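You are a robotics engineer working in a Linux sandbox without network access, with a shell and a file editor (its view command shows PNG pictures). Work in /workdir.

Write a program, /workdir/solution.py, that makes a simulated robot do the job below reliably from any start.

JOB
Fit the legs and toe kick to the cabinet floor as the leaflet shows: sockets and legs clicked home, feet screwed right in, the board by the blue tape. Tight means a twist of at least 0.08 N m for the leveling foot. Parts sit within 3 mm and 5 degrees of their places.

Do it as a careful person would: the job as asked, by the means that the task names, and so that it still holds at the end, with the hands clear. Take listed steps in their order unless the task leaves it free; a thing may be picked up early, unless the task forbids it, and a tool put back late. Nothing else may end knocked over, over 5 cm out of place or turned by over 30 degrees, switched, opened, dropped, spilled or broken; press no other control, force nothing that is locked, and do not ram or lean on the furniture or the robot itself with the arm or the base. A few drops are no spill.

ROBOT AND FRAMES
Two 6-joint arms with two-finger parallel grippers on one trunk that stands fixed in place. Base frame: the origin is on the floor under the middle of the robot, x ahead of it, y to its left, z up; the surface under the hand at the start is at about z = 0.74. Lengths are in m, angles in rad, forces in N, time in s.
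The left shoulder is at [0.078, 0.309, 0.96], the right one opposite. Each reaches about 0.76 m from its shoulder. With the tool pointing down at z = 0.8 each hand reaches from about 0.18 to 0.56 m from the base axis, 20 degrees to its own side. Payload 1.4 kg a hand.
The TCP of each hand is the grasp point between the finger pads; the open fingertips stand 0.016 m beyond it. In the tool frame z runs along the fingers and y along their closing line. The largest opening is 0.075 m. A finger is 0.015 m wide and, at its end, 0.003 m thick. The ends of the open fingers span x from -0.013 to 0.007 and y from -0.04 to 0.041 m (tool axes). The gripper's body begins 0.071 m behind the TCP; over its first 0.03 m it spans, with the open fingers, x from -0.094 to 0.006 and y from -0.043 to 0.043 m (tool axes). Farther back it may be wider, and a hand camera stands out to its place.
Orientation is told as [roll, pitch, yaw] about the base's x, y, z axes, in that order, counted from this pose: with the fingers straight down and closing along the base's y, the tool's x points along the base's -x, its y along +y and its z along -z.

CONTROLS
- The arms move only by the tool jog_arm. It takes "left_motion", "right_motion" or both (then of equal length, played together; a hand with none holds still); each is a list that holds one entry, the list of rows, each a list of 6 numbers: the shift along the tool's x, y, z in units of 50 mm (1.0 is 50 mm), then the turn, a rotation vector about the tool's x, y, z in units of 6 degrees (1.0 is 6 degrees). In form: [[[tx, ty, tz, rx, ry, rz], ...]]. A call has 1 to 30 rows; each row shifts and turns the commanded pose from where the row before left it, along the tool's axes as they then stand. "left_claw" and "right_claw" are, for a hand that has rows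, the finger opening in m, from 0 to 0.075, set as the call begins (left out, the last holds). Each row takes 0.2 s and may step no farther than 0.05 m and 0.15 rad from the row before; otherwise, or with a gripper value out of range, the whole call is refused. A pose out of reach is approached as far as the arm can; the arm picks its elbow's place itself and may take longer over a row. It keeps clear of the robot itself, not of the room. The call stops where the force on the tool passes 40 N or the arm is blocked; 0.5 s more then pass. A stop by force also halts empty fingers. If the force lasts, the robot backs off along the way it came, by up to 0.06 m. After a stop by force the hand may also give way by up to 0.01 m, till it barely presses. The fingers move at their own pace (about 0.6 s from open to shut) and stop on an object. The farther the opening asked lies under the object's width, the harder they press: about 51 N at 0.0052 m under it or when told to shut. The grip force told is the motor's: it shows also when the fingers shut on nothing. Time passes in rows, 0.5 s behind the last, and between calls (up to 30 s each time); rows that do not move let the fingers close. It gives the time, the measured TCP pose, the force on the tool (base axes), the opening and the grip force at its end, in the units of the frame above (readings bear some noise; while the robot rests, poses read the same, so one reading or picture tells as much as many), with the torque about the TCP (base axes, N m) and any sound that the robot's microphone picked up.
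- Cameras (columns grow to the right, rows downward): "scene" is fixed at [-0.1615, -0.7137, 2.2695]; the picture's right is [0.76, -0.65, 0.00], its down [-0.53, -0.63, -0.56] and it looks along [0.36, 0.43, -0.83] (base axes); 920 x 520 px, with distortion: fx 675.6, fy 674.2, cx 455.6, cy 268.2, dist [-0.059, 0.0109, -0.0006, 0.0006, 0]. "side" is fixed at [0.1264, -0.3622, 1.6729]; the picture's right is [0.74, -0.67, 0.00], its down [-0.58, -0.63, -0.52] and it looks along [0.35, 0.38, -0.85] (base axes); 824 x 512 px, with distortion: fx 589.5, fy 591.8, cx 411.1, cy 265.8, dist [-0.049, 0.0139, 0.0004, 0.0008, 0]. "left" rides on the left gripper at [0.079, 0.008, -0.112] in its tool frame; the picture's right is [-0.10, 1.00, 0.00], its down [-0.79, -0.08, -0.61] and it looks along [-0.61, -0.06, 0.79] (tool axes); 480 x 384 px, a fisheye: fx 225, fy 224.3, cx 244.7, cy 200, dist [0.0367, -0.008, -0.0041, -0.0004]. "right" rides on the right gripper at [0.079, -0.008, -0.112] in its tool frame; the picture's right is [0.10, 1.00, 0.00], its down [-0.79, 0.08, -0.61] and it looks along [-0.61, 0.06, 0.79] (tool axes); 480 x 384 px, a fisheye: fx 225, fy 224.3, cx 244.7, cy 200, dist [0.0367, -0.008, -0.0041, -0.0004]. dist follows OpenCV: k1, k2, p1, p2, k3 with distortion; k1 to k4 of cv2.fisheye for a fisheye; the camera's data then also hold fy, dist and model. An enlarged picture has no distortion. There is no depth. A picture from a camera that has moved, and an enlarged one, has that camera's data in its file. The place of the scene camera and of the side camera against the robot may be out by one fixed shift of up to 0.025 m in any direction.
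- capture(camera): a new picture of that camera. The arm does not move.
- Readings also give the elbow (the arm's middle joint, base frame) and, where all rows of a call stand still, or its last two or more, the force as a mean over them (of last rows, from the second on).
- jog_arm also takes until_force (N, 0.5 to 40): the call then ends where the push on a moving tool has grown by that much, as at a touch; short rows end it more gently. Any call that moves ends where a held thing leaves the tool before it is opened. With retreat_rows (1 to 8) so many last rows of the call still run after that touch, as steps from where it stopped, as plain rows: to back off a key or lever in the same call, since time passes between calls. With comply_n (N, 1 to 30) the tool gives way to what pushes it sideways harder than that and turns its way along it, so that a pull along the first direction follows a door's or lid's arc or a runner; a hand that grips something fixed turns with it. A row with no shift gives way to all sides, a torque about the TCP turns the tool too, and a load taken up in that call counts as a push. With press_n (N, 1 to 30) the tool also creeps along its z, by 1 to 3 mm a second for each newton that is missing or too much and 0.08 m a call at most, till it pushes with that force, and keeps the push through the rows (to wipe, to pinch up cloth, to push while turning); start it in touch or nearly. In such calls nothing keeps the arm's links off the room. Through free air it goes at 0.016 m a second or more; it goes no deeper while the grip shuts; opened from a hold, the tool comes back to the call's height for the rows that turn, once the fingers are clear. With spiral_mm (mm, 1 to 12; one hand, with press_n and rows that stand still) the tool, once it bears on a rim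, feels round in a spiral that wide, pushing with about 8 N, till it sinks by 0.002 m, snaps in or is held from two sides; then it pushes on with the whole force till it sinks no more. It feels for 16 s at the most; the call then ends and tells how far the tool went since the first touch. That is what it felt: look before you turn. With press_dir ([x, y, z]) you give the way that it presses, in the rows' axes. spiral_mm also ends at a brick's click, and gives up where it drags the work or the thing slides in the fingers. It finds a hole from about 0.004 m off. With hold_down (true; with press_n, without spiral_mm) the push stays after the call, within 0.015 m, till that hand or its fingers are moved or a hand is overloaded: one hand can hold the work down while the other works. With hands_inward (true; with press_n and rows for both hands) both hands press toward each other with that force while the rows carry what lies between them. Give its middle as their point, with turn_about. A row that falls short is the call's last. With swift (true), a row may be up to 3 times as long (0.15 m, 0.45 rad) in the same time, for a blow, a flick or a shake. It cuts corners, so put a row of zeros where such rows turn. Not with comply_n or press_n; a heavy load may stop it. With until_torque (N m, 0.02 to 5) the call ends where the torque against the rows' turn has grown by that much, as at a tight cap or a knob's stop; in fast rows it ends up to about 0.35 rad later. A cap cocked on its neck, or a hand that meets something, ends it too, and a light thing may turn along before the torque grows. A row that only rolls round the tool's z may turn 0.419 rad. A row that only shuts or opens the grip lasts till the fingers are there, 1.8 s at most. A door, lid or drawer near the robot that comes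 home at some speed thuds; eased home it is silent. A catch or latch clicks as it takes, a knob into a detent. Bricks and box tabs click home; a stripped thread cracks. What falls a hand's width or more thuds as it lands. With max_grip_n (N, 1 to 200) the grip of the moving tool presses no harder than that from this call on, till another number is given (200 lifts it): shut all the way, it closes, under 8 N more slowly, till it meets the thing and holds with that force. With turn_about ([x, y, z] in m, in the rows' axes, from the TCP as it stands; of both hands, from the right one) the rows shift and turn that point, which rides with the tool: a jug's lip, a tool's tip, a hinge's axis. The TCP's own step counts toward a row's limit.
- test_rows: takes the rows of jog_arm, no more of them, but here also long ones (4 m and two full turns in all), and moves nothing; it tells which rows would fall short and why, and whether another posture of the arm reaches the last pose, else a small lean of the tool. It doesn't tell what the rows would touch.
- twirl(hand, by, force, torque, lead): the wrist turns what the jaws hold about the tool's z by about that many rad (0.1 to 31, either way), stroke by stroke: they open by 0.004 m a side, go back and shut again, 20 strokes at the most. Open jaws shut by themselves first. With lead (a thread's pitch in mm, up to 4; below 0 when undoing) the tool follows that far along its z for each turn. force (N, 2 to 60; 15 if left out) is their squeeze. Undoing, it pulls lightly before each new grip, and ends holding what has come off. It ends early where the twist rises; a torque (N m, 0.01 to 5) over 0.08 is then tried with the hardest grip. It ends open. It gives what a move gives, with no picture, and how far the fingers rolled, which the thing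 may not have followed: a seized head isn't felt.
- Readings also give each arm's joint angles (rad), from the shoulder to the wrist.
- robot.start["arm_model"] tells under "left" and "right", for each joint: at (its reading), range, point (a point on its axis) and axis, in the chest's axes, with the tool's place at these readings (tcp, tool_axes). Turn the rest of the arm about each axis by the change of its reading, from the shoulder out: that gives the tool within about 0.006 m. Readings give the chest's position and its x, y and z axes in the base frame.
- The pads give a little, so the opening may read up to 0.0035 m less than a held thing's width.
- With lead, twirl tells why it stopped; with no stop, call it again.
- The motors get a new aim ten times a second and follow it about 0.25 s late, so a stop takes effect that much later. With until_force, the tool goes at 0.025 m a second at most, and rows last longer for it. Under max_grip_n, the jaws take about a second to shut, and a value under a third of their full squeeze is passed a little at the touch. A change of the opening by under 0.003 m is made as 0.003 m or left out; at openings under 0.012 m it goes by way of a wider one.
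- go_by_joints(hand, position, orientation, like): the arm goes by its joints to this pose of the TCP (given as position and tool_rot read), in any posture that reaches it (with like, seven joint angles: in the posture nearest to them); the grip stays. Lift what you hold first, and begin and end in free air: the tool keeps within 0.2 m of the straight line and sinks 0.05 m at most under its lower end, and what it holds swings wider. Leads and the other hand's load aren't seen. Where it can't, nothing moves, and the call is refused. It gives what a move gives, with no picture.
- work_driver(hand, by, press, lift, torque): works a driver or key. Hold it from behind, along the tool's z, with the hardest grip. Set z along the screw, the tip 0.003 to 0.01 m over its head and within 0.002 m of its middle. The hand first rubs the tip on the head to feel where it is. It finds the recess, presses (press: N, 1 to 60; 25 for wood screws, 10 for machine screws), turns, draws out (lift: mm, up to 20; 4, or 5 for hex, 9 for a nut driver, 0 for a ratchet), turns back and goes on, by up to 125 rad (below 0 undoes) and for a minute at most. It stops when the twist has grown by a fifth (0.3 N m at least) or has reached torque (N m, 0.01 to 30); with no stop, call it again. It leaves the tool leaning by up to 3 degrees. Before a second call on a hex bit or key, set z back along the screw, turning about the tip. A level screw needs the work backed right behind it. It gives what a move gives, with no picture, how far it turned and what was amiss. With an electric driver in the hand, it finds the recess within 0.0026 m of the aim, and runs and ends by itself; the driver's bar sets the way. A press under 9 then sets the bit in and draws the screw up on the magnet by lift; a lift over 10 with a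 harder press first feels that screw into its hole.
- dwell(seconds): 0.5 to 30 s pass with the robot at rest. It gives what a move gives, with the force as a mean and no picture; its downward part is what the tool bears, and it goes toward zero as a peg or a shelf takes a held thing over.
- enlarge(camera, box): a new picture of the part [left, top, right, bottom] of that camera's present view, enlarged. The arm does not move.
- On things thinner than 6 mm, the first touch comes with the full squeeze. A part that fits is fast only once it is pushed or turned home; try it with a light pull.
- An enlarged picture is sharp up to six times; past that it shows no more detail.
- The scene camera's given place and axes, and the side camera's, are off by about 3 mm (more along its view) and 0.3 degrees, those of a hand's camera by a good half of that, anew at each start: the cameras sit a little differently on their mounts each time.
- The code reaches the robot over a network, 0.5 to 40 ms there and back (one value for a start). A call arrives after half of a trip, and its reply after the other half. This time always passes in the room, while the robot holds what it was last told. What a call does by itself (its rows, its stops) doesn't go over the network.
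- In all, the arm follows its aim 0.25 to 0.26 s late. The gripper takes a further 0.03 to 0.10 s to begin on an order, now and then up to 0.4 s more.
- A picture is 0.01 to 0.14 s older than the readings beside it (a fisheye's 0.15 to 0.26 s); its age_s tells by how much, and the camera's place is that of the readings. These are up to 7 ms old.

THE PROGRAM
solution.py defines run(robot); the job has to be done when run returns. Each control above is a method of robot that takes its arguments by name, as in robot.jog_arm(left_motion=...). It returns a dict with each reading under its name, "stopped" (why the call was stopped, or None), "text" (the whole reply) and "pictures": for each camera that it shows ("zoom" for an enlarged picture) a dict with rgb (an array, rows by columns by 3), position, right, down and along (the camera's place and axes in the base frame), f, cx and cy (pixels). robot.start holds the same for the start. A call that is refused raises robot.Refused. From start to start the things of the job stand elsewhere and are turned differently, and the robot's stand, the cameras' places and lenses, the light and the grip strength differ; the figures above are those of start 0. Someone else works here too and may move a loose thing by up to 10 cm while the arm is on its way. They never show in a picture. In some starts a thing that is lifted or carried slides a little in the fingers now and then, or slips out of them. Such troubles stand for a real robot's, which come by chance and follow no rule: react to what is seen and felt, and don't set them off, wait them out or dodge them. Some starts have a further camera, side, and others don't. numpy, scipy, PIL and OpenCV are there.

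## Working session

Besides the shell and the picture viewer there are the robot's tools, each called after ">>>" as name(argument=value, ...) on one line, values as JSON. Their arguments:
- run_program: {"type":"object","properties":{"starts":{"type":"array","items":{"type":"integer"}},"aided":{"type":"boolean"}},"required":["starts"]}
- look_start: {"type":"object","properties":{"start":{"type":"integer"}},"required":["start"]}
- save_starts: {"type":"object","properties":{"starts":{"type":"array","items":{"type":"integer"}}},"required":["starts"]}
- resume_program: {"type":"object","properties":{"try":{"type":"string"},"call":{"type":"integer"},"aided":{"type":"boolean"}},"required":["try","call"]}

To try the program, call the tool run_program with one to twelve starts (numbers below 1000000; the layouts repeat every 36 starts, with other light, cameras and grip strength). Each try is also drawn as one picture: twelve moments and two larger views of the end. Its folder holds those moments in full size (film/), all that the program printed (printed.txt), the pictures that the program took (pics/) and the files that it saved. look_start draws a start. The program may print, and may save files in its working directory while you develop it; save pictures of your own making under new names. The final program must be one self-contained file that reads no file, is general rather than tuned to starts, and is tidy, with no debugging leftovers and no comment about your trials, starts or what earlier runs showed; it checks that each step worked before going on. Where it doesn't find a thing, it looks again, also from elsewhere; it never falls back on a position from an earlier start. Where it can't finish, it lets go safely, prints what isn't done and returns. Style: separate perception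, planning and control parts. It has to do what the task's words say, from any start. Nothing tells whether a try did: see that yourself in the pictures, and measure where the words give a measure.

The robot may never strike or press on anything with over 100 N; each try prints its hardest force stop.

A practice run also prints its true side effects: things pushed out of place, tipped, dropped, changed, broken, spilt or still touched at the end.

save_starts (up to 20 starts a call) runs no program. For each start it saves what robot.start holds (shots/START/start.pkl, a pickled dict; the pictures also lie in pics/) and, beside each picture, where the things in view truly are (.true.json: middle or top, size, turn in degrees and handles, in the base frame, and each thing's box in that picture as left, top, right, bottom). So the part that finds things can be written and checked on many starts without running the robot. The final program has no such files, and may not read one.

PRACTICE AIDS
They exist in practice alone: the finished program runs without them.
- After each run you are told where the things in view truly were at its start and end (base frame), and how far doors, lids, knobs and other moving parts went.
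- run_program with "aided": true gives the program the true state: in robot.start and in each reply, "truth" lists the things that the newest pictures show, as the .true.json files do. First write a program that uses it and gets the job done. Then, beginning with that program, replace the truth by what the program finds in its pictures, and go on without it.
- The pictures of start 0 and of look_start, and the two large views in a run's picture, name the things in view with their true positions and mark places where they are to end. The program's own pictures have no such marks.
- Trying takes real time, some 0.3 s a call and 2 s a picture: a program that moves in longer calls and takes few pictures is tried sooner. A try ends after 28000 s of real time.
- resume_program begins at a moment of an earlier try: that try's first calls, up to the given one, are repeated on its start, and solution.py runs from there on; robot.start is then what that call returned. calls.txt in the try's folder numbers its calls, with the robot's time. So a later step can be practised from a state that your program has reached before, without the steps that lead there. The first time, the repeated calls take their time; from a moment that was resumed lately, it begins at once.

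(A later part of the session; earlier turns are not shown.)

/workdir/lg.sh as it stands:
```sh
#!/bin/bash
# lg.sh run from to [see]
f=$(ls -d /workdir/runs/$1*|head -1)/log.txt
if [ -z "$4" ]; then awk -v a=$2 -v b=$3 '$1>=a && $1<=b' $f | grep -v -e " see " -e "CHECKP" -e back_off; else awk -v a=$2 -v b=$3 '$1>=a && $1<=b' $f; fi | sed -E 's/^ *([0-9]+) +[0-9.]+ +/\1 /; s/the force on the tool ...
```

```bash
cd /workdir && cat src/e_job.py
```

```text
# How far off a board in the hand may be, in millimetres and degrees: as it is, and when it may have slid in the fingers.
HELD_BOARD, SHIFTED_BOARD = ((2.5, 1.8, 2.5), (1.5, 1.2, 0.8)), ((10, 1.8, 8), (1.5, 4, 0.8))


class Scout:
    """Moves the arms through free air and keeps the world model true with their cameras."""

    # Spots to look at, in the panel's frame, and the kinds of part that are laid out there.
    PART_SPOTS = [((x, y), shapes) for x, shapes in ((-0.33, (SOCKET, LEG)), (0.35, (FOOT, CLIP))) for y in (-0.04, 0.18)]
    # Looks that show an arm's errors: place along the panel, distance, and bearing, slant and roll in degrees.
    TRIAL_LOOKS = [(0.05, 0.42, 0, 30, 0), (0.1, 0.33, 35, 25, -35), (0.1, 0.33, -35, 25, 35), (0.12, 0.3, 0, 55, 0),
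                   (0.1, 0.3, 20, 10, 70), (0.1, 0.3, -20, 10, -70), (0.14, 0.26, 0, 15, 0), (0.24, 0.3, 0, 35, 0)]

    def __init__(self, world, arms, planner):
        self.world, self.arms, self.planner = world, arms, planner

    def park(self, arm):
        if np.abs(arm.joints - PARKED).max() > 0.1:
            arm.travel(*self.planner.route(arm, PARKED, arm.width))

    def go(self, arm, joints, claw=None, alone=True, exact=True):
        """Bring an arm to these joint angles, or near them; the other one first gets out of the way."""
        if self.world.panel:
            self.world.move_panel(level(self.world.panel.pose, PANEL_Z))
        for other in self.arms:
            if alone and other is not arm and not other.load:
                self.park(other)
        if not arm.travel(*self.planner.route(arm, joints, max(arm.width, claw or 0)), claw) and exact:
            raise Setback(f"the {arm.side} arm fell short of its goal")

    def look_at(self, point, distance, arms=None, alone=True, **wishes):
        """Bring the best placed free hand's camera to bear on a point; returns the arm and its view, or None twice."""
        choices = [(*self.planner.viewpoint(arm, point, distance, alone=alone, **wishes), arm) for arm in arms or self.arms if not arm.load]
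        _, joints, arm = min(choices, key=lambda choice: choice[0])
        if joints is None:
            return None, None
        self.go(arm, joints, WIDEST, alone, exact=False)
        return arm, arm.view()

    def post_watcher(self, arm, point, distance, slant, hiders=(), across=False):
        """Have the other hand's camera look along the panel, or across it, at a point where this arm works; returns that other arm."""
        watcher = next(other for other in self.arms if other is not arm)
        outward, (along, sight) = point - watcher.linkage.base, self.world.panel.pose[:3, :2].T
        sight = sight if across else along * np.sign(along @ (arm.linkage.base - watcher.linkage.base))
        hiders = [*hiders, *arm.body()] + [thing for thing in self.world.things() if thing.shape in (BOARD, LEAFLET, FOOT)]
        bearing = np.clip(wrap(np.arctan2(sight[1], sight[0]) - np.arctan2(outward[1], outward[0])), -60 * DEG, 60 * DEG)
        if not self.look_at(point, distance, [watcher], False, bearing=bearing, slant=slant, hiders=hiders)[1]:
            raise Setback(f"the {watcher.side} hand finds no place from which to watch")
        return watcher

    def on_panel(self, x, y, z=0.0):
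        return apply(self.world.panel.pose, np.array([x, y, z]))

    # ---------------------------------------------------------------- the panel

    def find_panel(self):
        """Look over the table until the panel shows; returns the view and the sighting."""
        for slant, spot, arm in itertools.product((25, 40), [(0.42, 0.15), (0.42, -0.05), (0.42, 0.35)], self.arms):
            view = None if arm.load else self.look_at(np.r_[spot, PANEL_Z], 0.5, [arm], slant=slant * DEG)[1]
            if view:
                sightings = [locate({view: []}, PANEL, guess, camera_doubt(view, place_of(guess), 15, 3) + doubt(8, 1.5))
                             for guess in guess_panel(view)]
                best = max(sightings, key=lambda sighting: sighting.match * sighting.in_view)
                if best.good(0.6 if self.world.fitted else 0.7, 0.45):
                    return view, best
        raise Setback("the cabinet floor is not to be seen")

    def learn_arms(self):
        """Find the panel, and learn from looks at it where each hand truly is."""
        looks = [self.find_panel()]
        panel = self.world.panel = Thing(PANEL, calibrate(looks[0][1].pose, looks))
        self.guard_leaflet(panel.pose @ shift(0, 0.16, 0))
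        for arm in sorted(self.arms, key=lambda arm: arm.linkage is not looks[0][0].linkage):
            side = np.sign(apply(inverse(panel.pose), arm.linkage.base)[0])
            for along, distance, *angles in self.TRIAL_LOOKS:
                wishes = dict(zip(("bearing", "slant", "roll"), np.array(angles) * DEG))
                view = self.look_at(self.on_panel(side * along, 0), distance, [arm], **wishes)[1]
                if view:
                    known = sum(seen.linkage is arm.linkage for seen, _ in looks)
                    unsure = camera_doubt(view, place_of(panel.pose), *((18, 4), (12, 2.5), (7, 1.5))[min(known, 2)])
                    sighting = locate({view: []}, PANEL, panel.pose, unsure)
                    if sighting.good(0.7, 0.3):
                        looks.append((view, sighting))
                        panel.pose = calibrate(panel.pose, looks)
            if sum(view.linkage is arm.linkage for view, _ in looks) < 3:
                raise Setback(f"the {arm.side} hand has too poor a view of the cabinet floor")

    def check_panel(self):
        """Look whether the panel has been moved, with the hands kept high."""
        with self.world.hands_over(0.12):
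            arm, view = self.look_at(place_of(self.world.panel.pose), 0.42)
            if not view or not self.match_panel(arm, view):
                self.world.move_panel(self.find_panel()[1].pose)

    def in_the_way(self, arm, without=()):
        """The things that may hide something from an arm's camera."""
        for other in self.arms:
            if other.load:
                other.load.thing.pose = other.pose @ other.load.seat
        things = self.world.things() + [other.load.thing for other in self.arms if other.load]
        things += [part for other in self.arms if other is not arm for part in other.body()]
        return [thing for thing in things if thing not in without and thing.shape not in (PANEL, RACK, LEAFLET)]

    def match_panel(self, arm, view):
        """Set the panel, with all that is fitted to it, where this view shows it; returns the sighting, or None."""
        guess, others = self.world.panel.pose, self.in_the_way(arm)
        for slide in (3, 14):
            unsure = camera_doubt(view, place_of(guess), 4, 0.8) + doubt((slide, slide, 0.1), (0.1, 0.1, slide / 4))
            sighting = locate({view: others}, PANEL, guess, unsure)
            if sighting.good(0.62, 0.08):
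                self.world.move_panel(sighting.pose)
                return sighting
        return None

    def sight_panel(self, arm, view):
        sighting = self.match_panel(arm, view)
        if not sighting:
            raise Setback("the cabinet floor is not where it was")
        return sighting

    # ---------------------------------------------------------------- the board and the leaflet

    def guard_leaflet(self, board_pose):
        """Keep the hands out of all the room behind the board in which the leaflet may stand."""
        self.world.fixtures = [thing for thing in self.world.fixtures if thing.shape is not LEAFLET] + [
            Thing(LEAFLET, level(board_pose, TABLE_Z) @ shift(x, 0.045, 0) @ LEAFLET_LEAN) for x in (-0.1, 0.1)]

    def find_board(self, touched=False):
        """Look for the board behind the panel. One that has been touched may be in its clips or on the panel too, or stand askew."""
        known = [(inverse(self.world.panel.pose) @ thing.pose)[:2, 3] for thing in self.world.at_hand(BOARD)]
        self.world.loose = [thing for thing in self.world.loose if thing.shape is not BOARD]
        free, spots = doubt((25, 18, 1), (0.7, 0.3, 5)), [*known, *itertools.product((0, -0.08, 0.08), (0.2, 0.16, 0.25, 0.3))]
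        guesses = [(shift(x, y, TABLE_Z - PANEL_Z), free) for x, y in spots if y > 0.135]
        if touched:
            in_clips = inverse(self.world.panel.pose) @ self.world.home(BOARD, None) @ turn("x", -5 * DEG)
            guesses[1:1] = [(in_clips, pivot_doubt(BOARD.middle, (12, 1, 1), (4, 0.3, 0.3))), (np.eye(4), free)]
            guesses += [(shift(0, y, -10 * MM), doubt((25, 18, 6), (8, 2, 5))) for y in (0.15, 0.19)]
        for distance, slant in ((0.42, 35), (0.5, 50), (0.35, 20)):
            arm, view = self.look_at(self.on_panel(0, 0.17), distance, slant=slant * DEG)
            if view and self.match_panel(arm, view):
                look, best = self.panel_look(arm, view), None
                for guess, unsure in guesses:
                    sighting = locate_board(look, guess, unsure)
                    best = sighting if sighting.good(best.match + 0.02 if best else 0.62, 0.25) else best
                    if best and best.match > 0.85:
                        break
                if best:
                    board = Thing(BOARD, self.world.panel.pose @ best.pose)
                    self.world.loose.append(board)
                    if touched:
                        self.watch_board(arm)
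                        closer = locate_board(self.board_looks(arm), best.pose, best.covariance + doubt((3, 4, 1), (3, 0.3, 1)))
                        best = closer if closer.good(0.6, 0.05) else best
                    self.world.move_panel(level(self.world.panel.pose, PANEL_Z))
                    board.pose = self.world.panel.pose @ best.pose
                    return board
        raise Setback("the board is not to be seen")

    def find_leaflet(self, board):
        frame = level(board.pose, TABLE_Z)
        self.guard_leaflet(frame)
        view = self.look_at(apply(frame, np.array([0, 0.14, 0.15])), 0.55, slant=65 * DEG)[1]
        if view:
            unsure = doubt((18, 15, 2), (1.5, 0.4, 4), frame)
            guesses = frame @ shift(np.arange(-0.16, 0.17, 0.04), 0.06, 0) @ LEAFLET_LEAN
            best = max((locate({view: [board]}, LEAFLET, guess, unsure) for guess in guesses),
                       key=lambda sighting: sighting.match * sighting.in_view ** 0.3)
            if best.good(0.55, 0.25):
                self.world.fixtures = [thing for thing in self.world.fixtures if thing.shape is not LEAFLET] + [Thing(LEAFLET, best.pose)]

    # ---------------------------------------------------------------- the small parts

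    def survey(self):
        """Find everything that is laid out on the table."""
        self.world.loose, self.world.panel_origin = [], place_of(self.world.panel.pose)
        self.find_leaflet(self.find_board())
        for spot, shapes in self.PART_SPOTS:
            self.look_over(self.on_panel(*spot), shapes)
        strips = find_strips(self.world.panel, self.world.at_hand(SOCKET), self.world.at_hand(FOOT))
        self.world.fixtures += [Thing(RACK, strip) for strip in strips]
        self.find_missing()
        self.world.ground = TABLE_Z

    def missing(self):
        held = [arm.load.thing.shape for arm in self.arms if arm.load]
        return [shape for shape in (SOCKET, LEG, FOOT, CLIP) if self.world.missing(shape) > held.count(shape)]

    def find_missing(self, rounds=2):
        """Look for parts that are not accounted for: where one was last seen, then everywhere, and again from other sides."""
        near, self.world.last_seen = self.world.last_seen, None
        spots = [self.on_panel(x, y) for (x, y), _ in self.PART_SPOTS] + [self.on_panel(x, y) for x in (-0.12, 0.12) for y in (-0.04, 0.18)]
        if near is not None:
            spots = [np.r_[near[:2], PANEL_Z]] + sorted(spots, key=lambda spot: np.linalg.norm(spot - near))
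        with self.world.hands_over(0.08):
            for attempt, spot in itertools.product(range(rounds), spots):
                if self.missing():
                    bearing, slant = self.planner.random.uniform((-50, -10), (50, 45)) if attempt else (0, 22)
                    self.look_over(spot, self.missing(), attempt > 0, bearing=bearing * DEG, slant=slant * DEG)

    def look_into(self, shape, hole):
        """See whether a part that was lost over its place stands in it."""
        home, near = self.world.home(shape, hole), self.world.last_seen
        if not self.world.missing(shape) or near is not None and np.linalg.norm((near - place_of(home))[:2]) > 60 * MM:
            return
        arm, view = self.look_at(apply(home, shape.middle), 0.3, slant=45 * DEG)
        if view:
            self.sight_panel(arm, view)
            guess, others = self.world.home(shape, hole) @ shift(0, 0, 6 * MM), self.in_the_way(arm)
            zoom = arm.view(apply(guess, shape.middle), shape.radius + 30 * MM)
            sighting = locate({zoom: others}, shape, guess, doubt((1.5, 1.5, 5), (3, 3, 12)))
            if sighting.good(0.7, 0.25) and has_colour(zoom, shape, sighting.pose, others):
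                self.world.loose.append(Thing(shape, sighting.pose))

    def look_over(self, spot, shapes, askew=False, **wishes):
        """Enlarge each blot of the right colour round a spot, and note the parts that are found; with askew, leaning ones too."""
        arm, view = self.look_at(spot, 0.36, **wishes)
        for group in ((SOCKET, LEG), (FOOT,), (CLIP,)) if view else ():
            tried = []
            while len(tried) < 12 and set(group) & set(shapes) & set(self.missing()):
                others = self.in_the_way(arm)
                known = others + [thing for thing in self.world.fixtures if thing.shape is LEAFLET and CLIP not in group]
                seeds = [seed for seed in blobs(view, group[0], spot, 0.25, known)
                         if self.on_table(seed) and all(np.linalg.norm(seed - old) > 18 * MM for old in tried)]
                if not seeds:
                    break
                tried.append(seeds[0])
                support = self.world.support(seeds[0])
                seed = view.on_plane(view.project(seeds[0]), support + 22 * MM)
                zoom = arm.view(seed, 0.085)
                thing = identify(zoom, group, seed, support, others)
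                if askew and not thing:
                    thing = identify_askew(zoom, set(group) & set(self.missing()), seed, support, others)
                new = thing and all(np.linalg.norm(thing.middle - other.middle) > 25 * MM for other in others)
                if new and thing.shape in self.missing():
                    self.world.loose.append(thing)
                    if not thing.ends_known:
                        tell_ends(zoom, thing, others)

    def on_table(self, point):
        x, y, _ = apply(inverse(self.world.panel.pose), point)
        return -0.56 < x < 0.62 and -0.26 < y < 0.44

    def sight(self, arm, thing, again=False):
        """Measure a loose thing anew, with less doubt if that is done again. If it is gone, strike it off."""
        shape, others, millimetres = thing.shape, self.in_the_way(arm, [thing]), 2.0 if again else 4.0
        view = arm.view(thing.middle, shape.radius + 25 * MM)
        unsure = camera_doubt(view, thing.middle, millimetres, 0.6) + doubt((millimetres, millimetres, 0.5), (0.6, 0.6, millimetres))
        sighting = locate({view: others}, shape, thing.pose, unsure)
        if sighting.match < 0.7 and (not again or sighting.match < 0.5):
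            other = identify(view, [shape], thing.middle, self.world.support(thing.middle), others, sighting.match + 0.15)
            if other:
                thing.pose, thing.ends_known = other.pose, other.ends_known
                raise Setback(f"a {shape.name} lies otherwise than it seemed")
        strayed = np.linalg.norm(apply(sighting.pose, shape.middle) - thing.middle) > 12 * MM
        if not sighting.good(0.65 if strayed else 0.5, 0.1) or strayed and not has_colour(view, shape, sighting.pose, others):
            self.world.lose(thing)
            raise Setback(f"a {shape.name} is not where it was")
        thing.pose = sighting.pose
        if not thing.ends_known:
            tell_ends(view, thing, others)

    def learn_ends(self, leg):
        """Look along a leg until it shows which of its ends is open."""
        axis = leg.pose[:3, 2]
        for aside, slant in itertools.product((0, 25, -25), (50, 35, 65)):
            if not leg.ends_known:
                arm = min(self.arms, key=lambda arm: np.linalg.norm(leg.middle - arm.linkage.base))
                bearing = wrap(2 * (np.arctan2(axis[1], axis[0]) - np.arctan2(*(leg.middle - arm.linkage.base)[1::-1]))) / 2
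                if self.look_at(leg.middle, 0.26, [arm], bearing=bearing + aside * DEG, slant=slant * DEG)[1]:
                    self.sight(arm, leg)

    # ---------------------------------------------------------------- the work in hand

    def sight_load(self, arm, margin, view=None):
        """Measure how the held part sits between the fingers; returns whether the view shows it.

        It keeps its seat unless another one fits the picture better by the margin.
        """
        load, shape = arm.load, arm.load.thing.shape
        others, guess = self.in_the_way(arm, [load.thing]), arm.pose @ load.seat
        view = view or arm.view(load.thing.middle, shape.radius + 15 * MM)

        def unsure(slide):
            spin = doubt(0.1, (0.1, 0.1, 4 * slide), guess)
            return doubt((2.5 * slide, min(1.5, 3 * slide), 2.5 * slide), (slide, 4 * slide, slide), arm.pose) + spin

        best = refine({view: others}, shape, guess, guess, unsure(0.12 if margin else 0.6))
        if margin:
            best.pose = guess
        for slide, lead in ((1, margin + 0.04), (3.5, max(margin, 0.25))):
            if best.match + best.detail + lead < 1.95:
                other = locate({view: others}, shape, guess, unsure(slide))
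                if other.match + other.detail > max(best.match + best.detail + lead, 1.25):
                    best = other
        if best.good(0.55, 0.08):
            load.seat, load.thing.pose = inverse(arm.pose) @ best.pose, best.pose
        return best.good(0.55, 0.08)

    def sight_fitted(self, arm, view, thing, lean=1.0, rise=0.3, spin=0.1):
        """Measure a fitted part, which may lean about its hole, stand high or be turned by so many degrees and millimetres."""
        unsure = pivot_doubt((thing.middle - place_of(self.world.panel.pose)) * UP, (1, 1, rise), (lean, lean, spin)) + doubt(0.5, 0.05)
        sighting = locate({view: self.in_the_way(arm, [thing])}, thing.shape, thing.pose, unsure)
        if sighting.good(0.5, 0.05):
            thing.pose = sighting.pose
        return sighting.good(0.5, 0.05)

    def gauge(self, arm, hole, lean):
        """Measure the held part and what is to take it, which may lean by so many degrees; returns the part's home."""
        shape = arm.load.thing.shape
        panel = self.sight_panel(arm, arm.view())
        home = self.world.home(shape, hole)
        top, bottom = apply(arm.load.thing.pose, 2 * shape.middle[2] * UP), apply(home, (DEPTH[shape] - 20 * MM) * UP)
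        zoom = arm.view((top + bottom) / 2, np.linalg.norm(top - bottom) / 2 + 35 * MM)
        self.sight_load(arm, 0.4, zoom)
        if shape is SOCKET:
            closer = refine({zoom: self.in_the_way(arm)}, PANEL, panel.pose, panel.pose, panel.covariance)
            if closer.good(0.6, 0):
                self.world.move_panel(closer.pose)
            return self.world.home(shape, hole)
        receiver = self.world.fitted[RECEIVER[shape], hole]
        receiver.pose = self.world.home(receiver.shape, hole)
        self.sight_fitted(arm, zoom, receiver, lean)
        home = home @ turn("z", CLIP_LEAD)
        return spun_like(receiver.pose @ shift(0, 0, HOME_HEIGHT[shape] - HOME_HEIGHT[receiver.shape]), home)

    def height_of_fitted(self, arm, shape, hole, rise=3.0):
        """Measure a part in its place; returns how far it stands over its home, or None if it is not seen there."""
        thing = self.world.fitted[shape, hole]
        self.sight_panel(arm, arm.view())
        before = thing.pose
        if not self.sight_fitted(arm, arm.view(thing.middle, shape.radius + 25 * MM), thing, 1.2, rise, 3.0):
            return None
        if shape.round:
            thing.pose = spun_like(thing.pose, before)
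        return apply(inverse(self.world.home(shape, hole)), thing.middle)[2] - shape.middle[2]

    def check_clicked(self):
        """After a pop, look which of the parts that were clicked in has come out."""
        for arm in self.arms:
            arm.pops = 0
        for hole in HOLES:
            shape = next((shape for shape in (LEG, SOCKET) if (shape, hole) in self.world.fitted), None)
            if shape is None or (FOOT, hole) in self.world.fitted:
                continue
            if arm := self.look_at(self.world.fitted[shape, hole].middle, 0.3, slant=45 * DEG)[0]:
                height = self.height_of_fitted(arm, shape, hole)
                if height is None or height > 2.5 * MM:
                    self.world.unfit(shape, hole)

    def clip_turn(self, watcher, hole):
        """The clockwise angle that takes a fitted clip to its home; None if its channel is hidden."""
        self.sight_panel(watcher, watcher.view())
        clip, home = self.world.fitted[CLIP, hole], self.world.home(CLIP, hole)
        zoom = watcher.view(apply(home, CLIP.middle), 75 * MM)
        pose = find_channel(zoom, home, self.in_the_way(watcher, [clip]))
        if pose is None:
            return None
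        clip.pose = pose
        return yaw_of(inverse(home) @ pose)

    # ---------------------------------------------------------------- the board at its place

    def watch_board(self, arm, face=False):
        """Have the other hand's camera watch the board from its end, or else look at its face."""
        self.post_watcher(arm, self.on_panel(0, 0.11, 0.04 + 0.07 * face), 0.5, 55 * DEG, across=face)

    def panel_look(self, arm, view):
        """Move a view into the panel's frame; returns it with the things that may hide the board in it."""
        frame = inverse(self.world.panel.pose)
        view.pose = frame @ view.pose
        return {view: [Thing(thing.shape, frame @ thing.pose) for thing in self.in_the_way(arm) if thing.shape is not BOARD]}

    def board_looks(self, arm, all_round=False):
        """Views of the board in the panel's frame: the other hand's, from where it is or from all round, and this hand's own."""
        watcher, looks = next(other for other in self.arms if other is not arm), {}
        for face in (True, False) if all_round else (False,):
            with suppress(Setback):
                if all_round:
                    self.watch_board(arm, face)
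                panel, view = self.world.panel.pose, watcher.view(self.on_panel(0, 0.06, 0.03), 0.27)
                self.sight_panel(watcher, view)
                looks |= self.panel_look(watcher, view)
                self.world.move_panel(panel)
        if not looks:
            raise Setback(f"the {watcher.side} hand has no view of the board")
        view = arm.view()
        self.match_panel(arm, view)
        return looks | self.panel_look(arm, view)

    def gauge_held_board(self, arm, anew=False):
        """Measure the held board, which lies flat between the pads but may have slid on them; returns its home."""
        load, looks = arm.load, self.board_looks(arm, anew)
        tool, seat = inverse(self.world.panel.pose) @ arm.pose, load.seat
        seat = moved(seat, np.r_[0, 0, 0, turn_between(seat[:3, 1], np.array([0, np.sign(seat[1, 1]), 0]))], np.zeros(3))
        guess, best = tool @ shift(0, -seat[1, 3], 0) @ seat, None
        for sizes in (SHIFTED_BOARD,) if anew else (HELD_BOARD, SHIFTED_BOARD):
            sighting = locate_board(looks, guess, pivot_doubt(apply(guess, BOARD.middle) - place_of(tool), *sizes, guess))
            best = sighting if sighting.good(best.match + 0.1 if best else 0.48, 0.05) else best
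            if best and best.match > 0.72:
                break
        if not best:
            raise Setback("the board in the hand can't be made out")
        load.seat, load.thing.pose = inverse(tool) @ best.pose, self.world.panel.pose @ best.pose
        return self.world.home(BOARD, None)

    def gauge_left_board(self, arm, board, all_round=False):
        """Measure the board that has been let go in its channels; returns the twist by which it is off its home, or None."""
        looks, middle = self.board_looks(arm, all_round), shift(*BOARD.middle)
        home = inverse(self.world.panel.pose) @ self.world.home(BOARD, None)
        unsure = pivot_doubt(BOARD.middle, (6 if all_round else 2.5, 0.8, 0.7), (3, 0.2, 0.2))
        best = max((locate_board(looks, home @ shift(0, 0.5 * MM, 0) @ turn("x", -lean * DEG), unsure) for lean in (2, 9)),
                   key=lambda sighting: sighting.match)
        if not best.good(0.52, 0.05):
            return None
        board.pose = self.world.panel.pose @ best.pose
        return twist_between(home @ middle, best.pose @ middle)

    def inspect_board(self, board):
        """Bring both cameras to bear on the board in its channels, and measure it; from a second place if need be."""
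        for distance, slant in ((0.3, 30), (0.4, 45)):
            arm = self.look_at(self.on_panel(0, 0.09, 0.04), distance, slant=slant * DEG)[0]
            if arm and (miss := self.gauge_left_board(arm, board, all_round=True)) is not None:
                return miss
        return None
```

```bash
cd /workdir && ./lg.sh 063_start183 40 70 1 | tail -32; ./lg.sh 063_start183 275 320 1
```

```text
41 find_board > [-5.1 186.1 -18.0][0.0 -0.0 -3.2] T:board[-5.3 185.5 26.0] t0 y-3
70 find_missing
70 board@[569.4 68.2 784.0]/0 True
70 socket@[273.4 341.0 761.9]/0 True
70 socket@[443.9 340.7 761.4]/0 True
70 socket@[358.5 340.9 761.8]/0 True
70 socket@[529.5 340.3 761.1]/0 True
70 leg@[335.4 464.5 755.5]/90 False
70 leg@[447.9 456.2 756.3]/90 True
70 leg@[261.7 469.2 755.6]/90 False
70 leg@[123.4 463.5 755.6]/93 False
70 foot@[404.0 -284.9 759.7]/0 True
70 foot@[585.3 -251.1 758.9]/0 True
70 foot@[229.6 -290.7 761.4]/1 True
70 foot@[421.6 -421.2 760.0]/0 True
70 clip@[552.1 -375.4 755.9]/0 True
70 clip@[257.7 -418.6 756.1]/0 True
70 panel [383.8 53.4 758.0] -87.0
70 CHECKPOINT room
70 CHECKPOINT socket right tape-side
70 take left socket@[443.9 340.7 761.4]/0 c1.5 lean28 al28 final
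275 see #127 clip m0.88 d0.82 v0.82 [0.1 1.0 1.0][-0.4 0.0 3.3]
275 height_of_fitted > h 1.0 T:c(-2 11 20 t0 y4) s(-0 -1 9 t0 y-16)
275 CHECKPOINT leg right tape-side
278 see #129 leg m0.99 d0.98 v1.00 [-0.9 -1.2 1.5][0.1 0.1 -0.2]
281 see #131 leg m0.99 d0.97 v1.00 [-1.0 -0.3 1.4][0.1 0.1 -0.1]
284 see #133 leg m0.34 d0.31 v1.00 [-0.4 18.6 -3.7][0.5 0.3 -1.3]
284 PRINT Setback: a leg is not where it was.
284 back_off left
286 back_off right
288 check_panel
290 see #134 panel m0.99 d0.99 v0.77 [0.2 -1.5 0.1][-0.2 0.1 0.0]
290 check_panel > [383.3 53.1 758.1]-87.0
290 CHECKPOINT leg right tape-side
290 find_missing
299 see #140 leg m0.37 d0.33 v1.00 [-4.2 19.4 -6.5][0.6 0.6 -0.5]
299 PRINT Setback: a leg is not where it was.
299 back_off left
301 back_off right
303 check_panel
305 see #141 panel m0.99 d0.99 v0.76 [-0.7 -0.5 0.1][-0.1 0.1 -0.1]
305 check_panel > [382.6 52.5 758.1]-87.1
305 CHECKPOINT leg right tape-side
305 find_missing
315 see #148 leg m0.35 d0.32 v1.00 [-4.6 18.1 -5.6][0.6 0.6 -0.7]
315 PRINT Setback: a leg is not where it was.
315 back_off left
317 back_off right
319 check_panel
```

```bash
cd /workdir && cat src/f_fit.py src/g_job.py
```

```text
DIP = 7 * MM  # fine moves end with this much of a descent
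FULL_TURN = 2 * np.pi * THREAD_LENGTH / THREAD_PITCH  # takes a foot to the end of its thread
FREE_RUN, SURELY_TIGHT = FULL_TURN - 45 * DEG, FULL_TURN + 90 * DEG
TIGHT = 0.08  # N m
BOARD_WEIGHT = 3.0
# A fingertip's stroke on the back of a clip's ring: millimetres outward and down, then newtons outward and down.
RING_STROKE = [(6, 1.5, 3.5, 0), (6, 8, 3.5, 3), (6, 8, 3.5, 0), (5, 8, 1, 0), (1, 8, 0, 0), (-12, 7, 0, 0)]
RUNNING_PUSH, TIGHTENING_PUSH = 5.0, 13.0  # these raise the friction of the socket, against which a foot is turned


class Fitter:
    """The hands' skills. Each checks its result and raises Setback if that is amiss."""

    def __init__(self, world, planner, scout):
        self.world, self.planner, self.scout = world, planner, scout

    # ---------------------------------------------------------------- taking and leaving

    def over(self, arm, tool, thing):
        """The tool's pose, raised until the fingertips clear the top of the thing."""
        top = apply(thing.pose, thing.shape.corners)[:, 2].max()
        return self.planner.above(arm, tool, max(HOVER, top + 28 * MM - tool[2, 3]))

    def rise_from(self, arm, thing):
        """Lift the open fingers clear of a thing."""
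        top = apply(thing.pose, thing.shape.corners)[:, 2].max()
        arm.steer(self.planner.way_up(arm, max(HOVER, top + 28 * MM - arm.pose[2, 3])), step=7 * MM)

    def close_in(self, arm, thing, grasp, opening, measure, alone=True):
        """Bring the open fingers round a thing, measuring it anew on the way. They stay over whatever their tips touch."""
        planned, raised = thing.middle, 0.0
        self.scout.go(arm, arm.linkage.read_joints(self.over(arm, thing.pose @ grasp, thing)), opening, alone)
        for count in range(7):
            measure(count > 0)
            goal = shift(0, 0, raised) @ thing.pose @ grasp
            if np.linalg.norm(thing.middle - planned) > 25 * MM or arm.linkage.slack(arm.linkage.read_joints(goal)) < -0.05:
                raise Setback(f"the {thing.shape.name} is not where the hand can take it")
            if np.linalg.norm(place_of(goal) - place_of(arm.pose)) < (1.5 + 0.3 * count) * MM:
                break
            stopped = arm.steer(goal, 6 * MM, DIP, until_force=10)
            short = arm.pose[2, 3] - goal[2, 3]
            if stopped or short > 2.5 * MM and arm.read_pose[2, 3] - arm.aim[2, 3] > 4.5 * MM:
                raised += max(short, 0) + 1 * MM
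                if raised > 7.5 * MM:
                    raise Setback(f"something is in the fingers' way to the {thing.shape.name}")
        arm.tare()

    def seize(self, move):
        """Close the fingers on a loose thing; returns the opening with which they came."""
        arm, thing = move.arm, move.thing
        opening = self.planner.roomy_costs(arm, (thing.pose @ move.grasp)[None], move.width, HOVER, [thing])[1][0]
        self.close_in(arm, thing, move.grasp, opening, lambda again: self.scout.sight(arm, thing, again))
        arm.grip()
        self.world.loose.remove(thing)
        arm.load = Load(thing, inverse(arm.pose) @ thing.pose, move.width)
        arm.load.seat[1, 3] -= apply(arm.load.seat, thing.shape.middle)[1]
        return opening

    def take(self, move):
        arm, thing, opening = move.arm, move.thing, self.seize(move)
        if not arm.holds(move.width) or arm.steer(self.planner.above(arm, arm.pose, HOVER), 8 * MM, until_force=14):
            self.world.lose(thing)
            self.let_go(arm, opening)
            raise Setback(f"the {thing.shape.name} did not come up with the hand")
        self.check_hold(arm)
        if not self.scout.sight_load(arm, 0.0):
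            raise Setback(f"the {thing.shape.name} in the hand can't be made out")
        aside = np.clip(apply(arm.load.seat, thing.shape.middle)[1], -2 * MM, 2 * MM)
        arm.linkage.errors[12] -= aside / 2
        arm.load.seat[1, 3] -= aside / 2

    @staticmethod
    def check_hold(arm):
        if not arm.holds(arm.load.width):
            raise Setback(f"the {arm.load.thing.shape.name} slipped out of the hand")

    def let_go(self, arm, opening):
        """Open the fingers and lift them clear of what they held."""
        thing = arm.load.thing
        arm.relax()
        thing.pose, arm.load = arm.pose @ arm.load.seat, None
        arm.play([], claw=opening, rest=4)
        self.rise_from(arm, thing)

    def carry(self, arm, goal, rise, pressed=False):
        """Bring the load over its goal; returns the goal as spun for the arm, and the opening to let go with."""
        goal, opening = self.planner.spin_for(arm, goal, rise, pressed)
        self.scout.go(arm, arm.linkage.read_joints(shift(0, 0, rise) @ goal @ inverse(arm.load.seat)))
        self.check_hold(arm)
        return goal, opening

    def set_down(self, arm, goal):
        """Stand or lay the load on the panel."""
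        thing = arm.load.thing
        goal, opening = self.carry(arm, goal, 22 * MM)
        seen_level = inverse(self.world.panel.pose)
        goal = self.scout.sight_panel(arm, arm.view()).pose @ seen_level @ goal
        if thing.shape is not BOARD:
            self.scout.sight_load(arm, 0.2)
        goal = spun_like(goal, thing.pose) if thing.shape.round else goal
        for height in (9 * MM, 5 * MM):
            arm.steer(shift(0, 0, height) @ goal @ inverse(arm.load.seat), 6 * MM, DIP)
        arm.tare()
        arm.steer(shift(0, 0, -2.5 * MM) @ goal @ inverse(arm.load.seat), step=1.5 * MM, until_force=3.5)
        self.let_go(arm, opening)
        self.world.loose.append(thing)
        if thing.shape is not BOARD:
            self.scout.sight(arm, thing)

    def back_off(self, arm):
        """Lift a hand out from among the parts."""
        arm.relax()
        if self.planner.clearance(arm, arm.joints[None], arm.width, load=arm.load)[0] < 15 * MM:
            if not arm.load and 5 * MM < arm.width < 60 * MM:
                arm.play([], claw=arm.width + 12 * MM, rest=4)
            arm.steer(self.planner.way_up(arm, 45 * MM), step=6 * MM, until_force=20)

    def put_aside(self, arm):
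        """Set the load down wherever the hand can."""
        self.set_down(arm, self.planner.resting_place(arm))

    def lower_and_let_go(self, arm):
        """As a last resort, lower the load straight down until it rests on something, and leave it there."""
        arm.tare()
        bottom = apply(arm.pose @ arm.load.seat, arm.load.thing.shape.corners)[:, 2].min()
        arm.steer(shift(0, 0, TABLE_Z - bottom) @ arm.pose, step=2 * MM, until_force=4)
        self.let_go(arm, opening_for(arm.load.width))

    def rake(self, thing, arm, tool, draw):
        """Hook a part that is too far to grasp and draw it nearer, without the push from above that would tip it."""
        self.close_in(arm, thing, inverse(thing.pose) @ tool, 0.0, lambda again: self.scout.sight(arm, thing, again))
        start = shift(0, 0, 1 * MM) @ arm.pose
        for share in (0.08, 0.2, 0.5, 1):
            if arm.steer(shift(*share * draw) @ start, step=4 * MM, until_force=12):
                break
        thing.pose = shift(*place_of(arm.pose) - place_of(start)) @ thing.pose
        self.world.lose(thing)
        self.unhook(arm, draw)

    def unhook(self, arm, draw):
        arm.relax()
        arm.steer(self.planner.above(arm, shift(*-6 * MM * unit(draw)) @ arm.pose, 40 * MM), step=6 * MM)

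    def pull_panel(self, arm, tool, draw):
        """Hook the panel's far edge with the shut fingertips, and draw the panel a little nearer."""
        panel = self.world.panel
        hook = inverse(panel.pose) @ tool
        self.scout.go(arm, arm.linkage.read_joints(self.planner.above(arm, tool, 25 * MM)), 0.0)
        for height in (14 * MM, 9 * MM):
            self.scout.sight_panel(arm, arm.view())
            arm.steer(self.planner.above(arm, panel.pose @ hook, height), step=6 * MM, until_force=8)
        arm.tare()
        arm.steer(panel.pose @ hook, step=1.5 * MM, until_force=3)
        shares = np.linspace(0, 1, 12)[:, None]
        poses, push = shift(*(shares * (draw + 7 * MM * unit(draw))).T) @ arm.pose, 6 * unit(draw) - 2.5 * UP
        arm.bear(poses, np.minimum(4 * shares, 1) * push, FINGERTIP, [arm.lag] * len(poses), until_force=22)
        self.unhook(arm, draw)
        self.world.move_panel(shift(*draw) @ panel.pose)
        self.scout.check_panel()

    # ---------------------------------------------------------------- putting parts in

    def line_up(self, arm, gauge):
        """Steer the load to just over the mouth of its place, as the gauge shows it; returns its home."""
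        load, shape = arm.load, arm.load.thing.shape
        for count in range(10):
            self.check_hold(arm)
            home = gauge()
            home = spun_like(home, load.thing.pose) if shape.round else home
            misses = apply(inverse(home) @ load.thing.pose, TIPS.get(shape, np.zeros((1, 3))))
            misses[:, :2] -= TIPS.get(shape, np.zeros((1, 3)))[:, :2]
            gap, aside = misses[:, 2].min() - DEPTH[shape], np.linalg.norm(misses[:, :2], axis=1).max()
            askew = np.linalg.norm(rotation_vector(load.thing.pose @ inverse(home)))
            near = (0.45 + 0.2 * count + 0.8 * (shape is BOARD)) * MM
            if count and gap < 8 * MM and aside < near and askew < (1.2 + 0.2 * count) * DEG:
                break
            if askew > 5 * DEG and np.isinf(self.planner.pose_costs(arm, (home @ inverse(load.seat))[None], load.width, 0, reserve=0)[0]):
                raise Setback(f"the {shape.name} has shifted in the hand")
            wanted = home @ shift(0, 0, DEPTH[shape] + (4.5 if count else 6.5) * MM)
            if askew < 0.7 * DEG and shape is not BOARD:
                wanted[:3, :3] = load.thing.pose[:3, :3]
            arm.steer(wanted @ inverse(load.seat), 4 * MM, DIP, until_force=9)
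        return home

    def slide_in(self, arm, gauge, rest=0.0):
        """Slide the load into the mouth of its place and on toward its rest height.

        Returns the plunge and its depth at which the load is to rest, or None twice if the load does not enter.
        """
        load, shape = arm.load, arm.load.thing.shape
        for _ in range(2):
            home = self.line_up(arm, gauge)
            height = apply(inverse(home) @ load.thing.pose, TIPS.get(shape, np.zeros((1, 3))))[:, 2].mean()
            plunge, mouth = Plunge(arm, place_of(load.seat) * (shape is not BOARD), -home[:3, 2]), height - DEPTH[shape]
            plunge.go(mouth + 8 * MM)
            if plunge.depth < mouth + 5 * MM:
                plunge.wiggle(5, 2.5 * MM)
                plunge.go(mouth + 9 * MM)
            self.check_hold(arm)
            if plunge.depth > mouth + 5 * MM:
                plunge.go(height - rest + 1 * MM, until_force=7)
                return plunge, height - rest
            plunge.go(mouth - 9 * MM)
        return None, None

    @staticmethod
    def press_home(plunge, force, done):
        """Press until done; in between, let the hand give way to whatever wedges the load."""
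        for attempt in range(3):
            if not done():
                if attempt:
                    plunge.arm.relax()
                    plunge.start = shift(*-plunge.depth * plunge.down) @ plunge.arm.pose
                    plunge.wiggle(min(force, 12), 1.5 * MM)
                plunge.press(force + 3 * attempt, done)

    def present(self, arm, hole):
        """Bring the load over its place and see how it now sits in the hand; returns the opening to let go with.

        A leg is measured on the way, over the bare panel, for its end is lost against a dark socket.
        """
        shape = arm.load.thing.shape
        home, rise = self.world.home(shape, hole), DEPTH[shape] + 18 * MM
        if shape is LEG:
            inward = 70 * MM * unit((place_of(self.world.panel.pose) - place_of(home)) * [1, 1, 0])
            goal = self.planner.spin_for(arm, home, rise, True)[0]
            joints = arm.linkage.read_joints(shift(*inward + rise * UP) @ goal @ inverse(arm.load.seat))
            if arm.linkage.slack(joints) > SLACK / 2:
                self.scout.go(arm, joints)
                self.check_hold(arm)
                self.scout.sight_load(arm, 0.18)
        opening = self.carry(arm, home, rise, shape in CLICKING)[1]
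        if shape is not LEG:
            self.scout.sight_load(arm, 0.22)
        return opening

    def insert(self, arm, hole, lean):
        """Slide the load into its place and press it home; what takes it may lean by so many degrees."""
        shape, clicks = arm.load.thing.shape, arm.clicks
        rest = THREAD_LENGTH if shape is FOOT else 0.0
        for _ in range(2):
            opening = self.present(arm, hole)
            plunge, bottom = self.slide_in(arm, lambda: self.scout.gauge(arm, hole, lean), rest)
            if plunge:
                break
        else:
            raise Setback(f"the {shape.name} would not go into its place")
        if shape in CLICKING:
            self.press_home(plunge, 32, lambda: arm.clicks > clicks)
        else:
            plunge.press(5)
            self.press_home(plunge, 7, lambda: plunge.depth > bottom - 2 * MM)
        unheard = shape in CLICKING and arm.clicks <= clicks
        self.leave(arm, hole, opening, rest, -np.inf if unheard else 3.5 * MM, arm.clicks > clicks)

    def press_again(self, move, hole):
        """Grip a part that stands in its place without having clicked, and press it home."""
        arm, opening = move.arm, self.seize(move)
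        self.check_hold(arm)
        clicks = arm.clicks
        self.press_home(Plunge(arm, place_of(arm.load.seat)), 32, lambda: arm.clicks > clicks)
        self.leave(arm, hole, opening, 0.0, (3.5 if arm.clicks > clicks else 1.5) * MM, arm.clicks > clicks)

    def leave(self, arm, hole, opening, rest, tolerance, clicked):
        """Let go of a part in its place, and see that it stands within the tolerance of its rest height."""
        thing, shape, home = arm.load.thing, arm.load.thing.shape, clicked
        self.let_go(arm, opening)
        thing.pose = self.world.home(shape, hole) @ shift(0, 0, rest)
        self.world.fitted[shape, hole] = thing
        try:
            height = self.scout.height_of_fitted(arm, shape, hole, rise=2.5 if clicked else 5)
            home = clicked if height is None else height < rest + tolerance
        finally:
            if not home:
                self.world.unfit(shape, hole)
        if not home:
            raise Setback(f"the {shape.name} did not go right home")

    # ---------------------------------------------------------------- the board

    def follow_panel(self, arm, board):
        """From above the board shows poorly, so a hand finds its way to it by the panel."""
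        local = inverse(self.world.panel.pose) @ board.pose
        self.scout.match_panel(arm, arm.view())
        board.pose = self.world.panel.pose @ local
< truncated lines 288-384 >
    def regrip_board(self, arm, load):
        arm.steer(self.world.home(BOARD, None) @ inverse(load.seat), step=2 * MM)
        arm.grip(18)
        arm.grip()
        self.world.loose.remove(load.thing)
        arm.load = load
        self.check_hold(arm)

    def leave_board(self, nudge):
        """Stand the board in the middle of its channels and let go of it; grip it again for as long as it is off the middle."""
        arm, load, along = nudge.arm, nudge.arm.load, 0.0
        for count in range(5):
            if count:
                self.regrip_board(arm, load)
            self.stand_board(nudge, along)
            arm.play([], claw=LEAVING_OPENING, rest=10)
            arm.load = None
            self.world.loose.append(load.thing)
            miss = self.scout.gauge_left_board(arm, load.thing)
            if miss is None or abs(miss[0]) < (1.2 + 0.2 * count) * MM:
                break
            along = np.clip(along - 0.6 * miss[0], -3 * MM, 3 * MM)
        self.rise_from(arm, load.thing)
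        if not self.right_board(load.thing):
            raise Setback("the board stands off its place")

    def right_board(self, board):
        """Square the clips under the board for as long as it leans in them; returns whether it then stands in its place."""
        for count in range(4):
            for touches in self.planner.ring_touches() if count else ():
                self.square_clips(touches)
            miss = self.scout.inspect_board(board)
            if miss is None:
                raise Setback("the board can't be made out in its clips")
            if abs(miss[1]) < 2.3 * MM and abs(miss[3]) < 3.5 * DEG:
                break
        else:
            raise Setback("the board leans in its clips")
        if np.linalg.norm(miss[:3]) < 2.8 * MM:
            self.world.loose.remove(board)
            self.world.fitted[BOARD, None] = board
        return (BOARD, None) in self.world.fitted

    # ---------------------------------------------------------------- screwing

    def foot_height(self, arm, hole):
        height = self.scout.height_of_fitted(arm, FOOT, hole)
        if height is None:
            raise Setback("the foot to be screwed in can't be made out")
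        return height

    def stroke(self, crank, hole, steps, push):
        def counted():
            for step in steps:
                self.world.turned[hole] += step
                yield step

        crank.stroke(counted(), push)

    def watch_crank(self, crank, hole):
        """Check that the open hand is still round the foot's home, and that the foot sinks as it should; in doubt, from two sides."""
        height = self.foot_height(crank.arm, hole)
        if np.linalg.norm(crank.miss(self.world.home(FOOT, hole))[:2]) > 4 * MM:
            raise Setback("the hand has strayed from the foot")
        if abs(height - crank.height) > 3.2 * MM:
            first, self.world.fitted[FOOT, hole].pose = crank.angle, self.world.home(FOOT, hole) @ shift(0, 0, crank.height)
            crank.swing(crank.sweep * (first < crank.sweep / 2))
            height = self.foot_height(crank.arm, hole)
            crank.swing(first)
        if abs(height - crank.height) > 3.2 * MM:
            self.world.turned[hole] = np.clip(FULL_TURN * (1 - (height - 1 * MM) / THREAD_LENGTH), 0, FREE_RUN)
            self.world.tight.discard(hole)
            raise Setback("the foot does not follow its thread")

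    def screw(self, hole):
        """Screw a foot in until it is tight."""
        foot, turned = self.world.fitted[FOOT, hole], self.world.turned
        height = THREAD_LENGTH * max(1 - turned[hole] / FULL_TURN, 0)
        foot.pose = self.world.home(FOOT, hole) @ shift(0, 0, THREAD_LENGTH / 2)
        arm, grasp, sweep = self.planner.stroke(foot)
        foot.pose = self.world.home(FOOT, hole) @ shift(0, 0, height)
        self.close_in(arm, foot, grasp, opening_for(FOOT_WIDTH), lambda again: self.foot_height(arm, hole))
        crank = Crank(arm, self.world.home(FOOT, hole), grasp, sweep, height)
        crank.rehearse(lambda: self.scout.sight_panel(arm, arm.view()) and self.world.home(FOOT, hole))
        while turned[hole] < FREE_RUN - 1 * DEG:
            self.stroke(crank, hole, [min(sweep, FREE_RUN - turned[hole])], RUNNING_PUSH)
            self.watch_crank(crank, hole)
        (self.tighten_with_clip if hole in CLIP_HOLES else self.tighten)(crank, hole)
        self.watch_crank(crank, hole)
        self.world.screwed.add(hole)
        self.rise_from(arm, foot)

    def tighten(self, crank, hole):
        """Turn a foot on past the end of its thread, where its leg turns along, and press harder until the twist is enough."""
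        push = TIGHTENING_PUSH
        while hole not in self.world.tight:
            if push > 2 * TIGHTENING_PUSH:
                raise Setback("the foot does not come tight")
            self.stroke(crank, hole, np.array([0.8, 0.1, 0.1]) * crank.sweep, push)
            if self.world.turned[hole] > SURELY_TIGHT:
                push += 4
                if crank.added_twist > TIGHT:
                    self.world.tight.add(hole)

    def tighten_with_clip(self, crank, hole):
        """Turn a foot on in small steps until it is tight, while the other hand's camera watches the clip on its leg.

        A clip that is taken past its home is taken on round, for turning back would loosen the foot.
        """
        channel, span, world = apply(self.world.home(CLIP, hole), CLIP_CHANNEL.middle), 24 * DEG, self.world
        seen = []  # the clip's turn, and the foot's

        def next_step():
            """How far to turn on; None if the clip is hidden where it matters."""
            yaw = self.scout.clip_turn(watcher, hole)
            if yaw is None:
                far = hole in world.tight and seen and seen[-1][0] % (2 * np.pi) + seen[-1][1] - world.turned[hole] > 2 * span
                return span if far else None
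            seen.append((yaw, world.turned[hole]))
            yaws = np.array(seen)[:, 0]
            followed = wrap(np.median(yaws[:5]) - yaws[-2:])
            if followed.min() > 2.5 * DEG or crank.added_twist > TIGHT * (1.2 if followed[-1] > 1 * DEG else 1.8):
                world.tight.add(hole)
            if hole not in world.tight:
                return (0.2 if followed[-1] > 2.5 * DEG else 1.5 if followed[-1] > 1 * DEG else 3.2) * DEG
            left = yaw % (2 * np.pi)
            return 0.0 if abs(yaw) < 4.5 * DEG else max(left - 14 * DEG, 0.7 * left)

        def steps():
            room = span
            while room > 1 * DEG and (step := next_step()):
                yield min(room, step)
                room -= step

        for count, (share, slant) in enumerate([(0, 50), (0.5, 35), (1, 60), (0.25, 25), (0.75, 45)]):
            first, turned = share * (crank.sweep - span), world.turned[hole]
            crank.swing(first + span)
            swept = crank.arm.body()
            crank.swing(first)
            watcher = self.scout.post_watcher(crank.arm, channel, 0.38, slant * DEG, swept)
            for _ in range(25):
                step = next_step()
                if step == 0:
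                    return
                if step is None:
                    break
                self.stroke(crank, hole, steps(), TIGHTENING_PUSH)
            if count and world.turned[hole] == turned:  # hidden from two places, the channel stands behind its leg
                self.stroke(crank, hole, [span], TIGHTENING_PUSH)
        raise Setback("the clip does not come round to its place")


# ======================================================================================
# The job
# ======================================================================================


class Job:
    """Takes the leaflet's steps in their order, and goes on after a setback."""

    TRIES = 8

    def __init__(self, robot):
        self.world = World()
        self.arms = [Arm(robot, side) for side in ("left", "right")]
        self.planner = Planner(self.world, self.arms)
        self.scout = Scout(self.world, self.arms, self.planner)
        self.fitter = Fitter(self.world, self.planner, self.scout)

    @property
    def holder(self):
        return next((arm for arm in self.arms if arm.load), None)

    # ---------------------------------------------------------------- the steps

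    def prepare(self, attempt):
        self.scout.learn_arms()
        self.scout.survey()

    def make_room(self, attempt, board=None):
        """Draw the panel nearer where its far side is at the end of the arms' reach, or the board needs the room."""
        pull = None if attempt else self.planner.panel_pull(board)
        if pull:
            self.fitter.pull_panel(*pull)

    def bring(self, shape, hole, attempt):
        """Make one move toward having a part of that shape in its place."""
        if self.world.last_seen is not None or not self.world.at_hand(shape):
            self.scout.look_into(shape, hole)
            self.scout.find_missing()
        for thing in self.world.at_hand(shape):
            self.scout.learn_ends(thing)
        things = [thing for thing in self.world.at_hand(shape) if thing.ends_known]
        if not things:
            raise Setback(f"no {shape.name} is at hand")
        self.world.move_panel(level(self.world.panel.pose, PANEL_Z))
        home = self.world.home(shape, hole)
        in_place = [thing for thing in things if np.linalg.norm((thing.middle - place_of(home))[:2]) < 30 * MM]
        on_panel = [thing for thing in things if self.world.support(thing.middle) == PANEL_Z]
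        moves = (self.planner.next_move(choice, home, attempt) for choice in (in_place, on_panel, things) if choice)
        move = next(filter(None, moves), None)
        if move is None:
            self.fitter.rake(*self.planner.rake(things))
        elif move.final and shape in CLICKING and attempt % 3 < 2 and move.thing.sunk_into(home):
            self.fitter.press_again(move, hole)
        else:
            self.fitter.take(move)
            if move.final:
                self.fitter.insert(move.arm, hole, 1.2 if attempt or shape is FOOT else 0.5)
            else:
                self.fitter.set_down(move.arm, move.goal)

    def fit(self, shape, hole, attempt):
        for _ in range(8):
            if (shape, hole) not in self.world.fitted:
                self.bring(shape, hole, attempt)
        if (shape, hole) not in self.world.fitted:
            raise Setback(f"no {shape.name} could be brought to its place")
        if shape is FOOT:
            self.fitter.screw(hole)

    def take_board(self, board, attempt):
        """Take the board; one that no hand can take from behind the panel is first drawn nearer."""
        for drawn in (False, True):
            plan = self.planner.board_move(board)
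            if plan and self.fitter.take_board(*plan):
                return
            if drawn or self.world.support(place_of(board.pose)) == PANEL_Z:
                raise Setback("the board could not be taken")
            self.make_room(0, board)
            self.fitter.draw_board(self.scout.find_board(touched=attempt > 0), 10 + attempt)
            board = self.scout.find_board(touched=True)

    def fit_board(self, attempt):
        """Take the board and put it in. After a setback it may be in its clips already; if in hand, it is taken anew now and then."""
        if attempt % 4 == 3 and self.holder:
            self.fitter.put_aside(self.holder)
        if not self.holder:
            board = self.scout.find_board(touched=attempt > 0)
            miss = place_of(inverse(self.world.home(BOARD, None)) @ board.pose)
            if (np.abs(miss) < np.array([15, 6, 6]) * MM).all() and self.fitter.right_board(board):
                return
            self.take_board(board, attempt)
        self.fitter.insert_board(self.holder)

    # ---------------------------------------------------------------- their order

    def undone(self):
        """The parts that are not yet home, in the leaflet's order; within one kind, the far places come first."""
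        def reach(hole):
            return min(np.linalg.norm(place_of(self.world.home(BOARD, hole)) - arm.linkage.base) for arm in self.arms)

        return [(shape, hole) for shape, holes in PLACES.items()
                for hole in (sorted(holes, key=reach, reverse=True) if self.world.panel else holes)
                if (shape, hole) not in self.world.fitted or shape is FOOT and hole not in self.world.screwed]

    def recover(self):
        """Free the hands after a setback, and find again what has gone astray."""
        for arm in self.arms:
            if arm.load and arm.width < arm.load.width and not arm.holds(arm.load.width):
                self.world.last_seen, arm.load = place_of(arm.pose), None
            self.fitter.back_off(arm)
            if arm.stalls > 2 and not arm.load:
                arm.unwind(PARKED)
        if self.world.panel:
            self.scout.check_panel()
        for arm in self.arms:
            if arm.load and arm.load.thing.shape is not BOARD:
                self.fitter.put_aside(arm)

    def persist(self, step, *args):
        """Try a step until it works; returns whether it did."""
        for attempt in range(self.TRIES):
            try:
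                if attempt:
                    self.recover()
                step(*args, attempt)
                return True
            except (Setback, ValueError) as setback:
                print(f"Setback: {setback}.")
        return False

    def work(self):
        for _ in range(2 * len(self.undone())):
            if any(arm.pops for arm in self.arms):
                self.persist(lambda attempt: self.scout.check_clicked())
            if not self.undone():
                return
            shape, hole = self.undone()[0]
            if not (self.persist(self.fit_board) if shape is BOARD else self.persist(self.fit, shape, hole)):
                return

    def withdraw(self, attempt):
        """Bring the hands clear of the work, after setting down what they hold."""
        for arm in self.arms:
            if arm.load:
                self.fitter.back_off(arm)
                self.fitter.put_aside(arm)
            self.fitter.back_off(arm)
            self.scout.park(arm)

    def give_up(self):
        for arm in self.arms:
            with suppress(Setback):
                if arm.load:
                    self.fitter.lower_and_let_go(arm)
                self.fitter.back_off(arm)

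    def report(self):
        for shape, hole in self.undone():
            print(f"Not done: the {shape.name}" + (f" at the {hole} hole." if hole else "."))
        if not self.undone():
            print("Done: the sockets, clips, legs, feet and the board are fitted.")


def run(robot):
    job = Job(robot)
    if job.persist(job.prepare) and job.persist(job.make_room):
        job.work()
    if not job.persist(job.withdraw):
        job.give_up()
    job.report()
```

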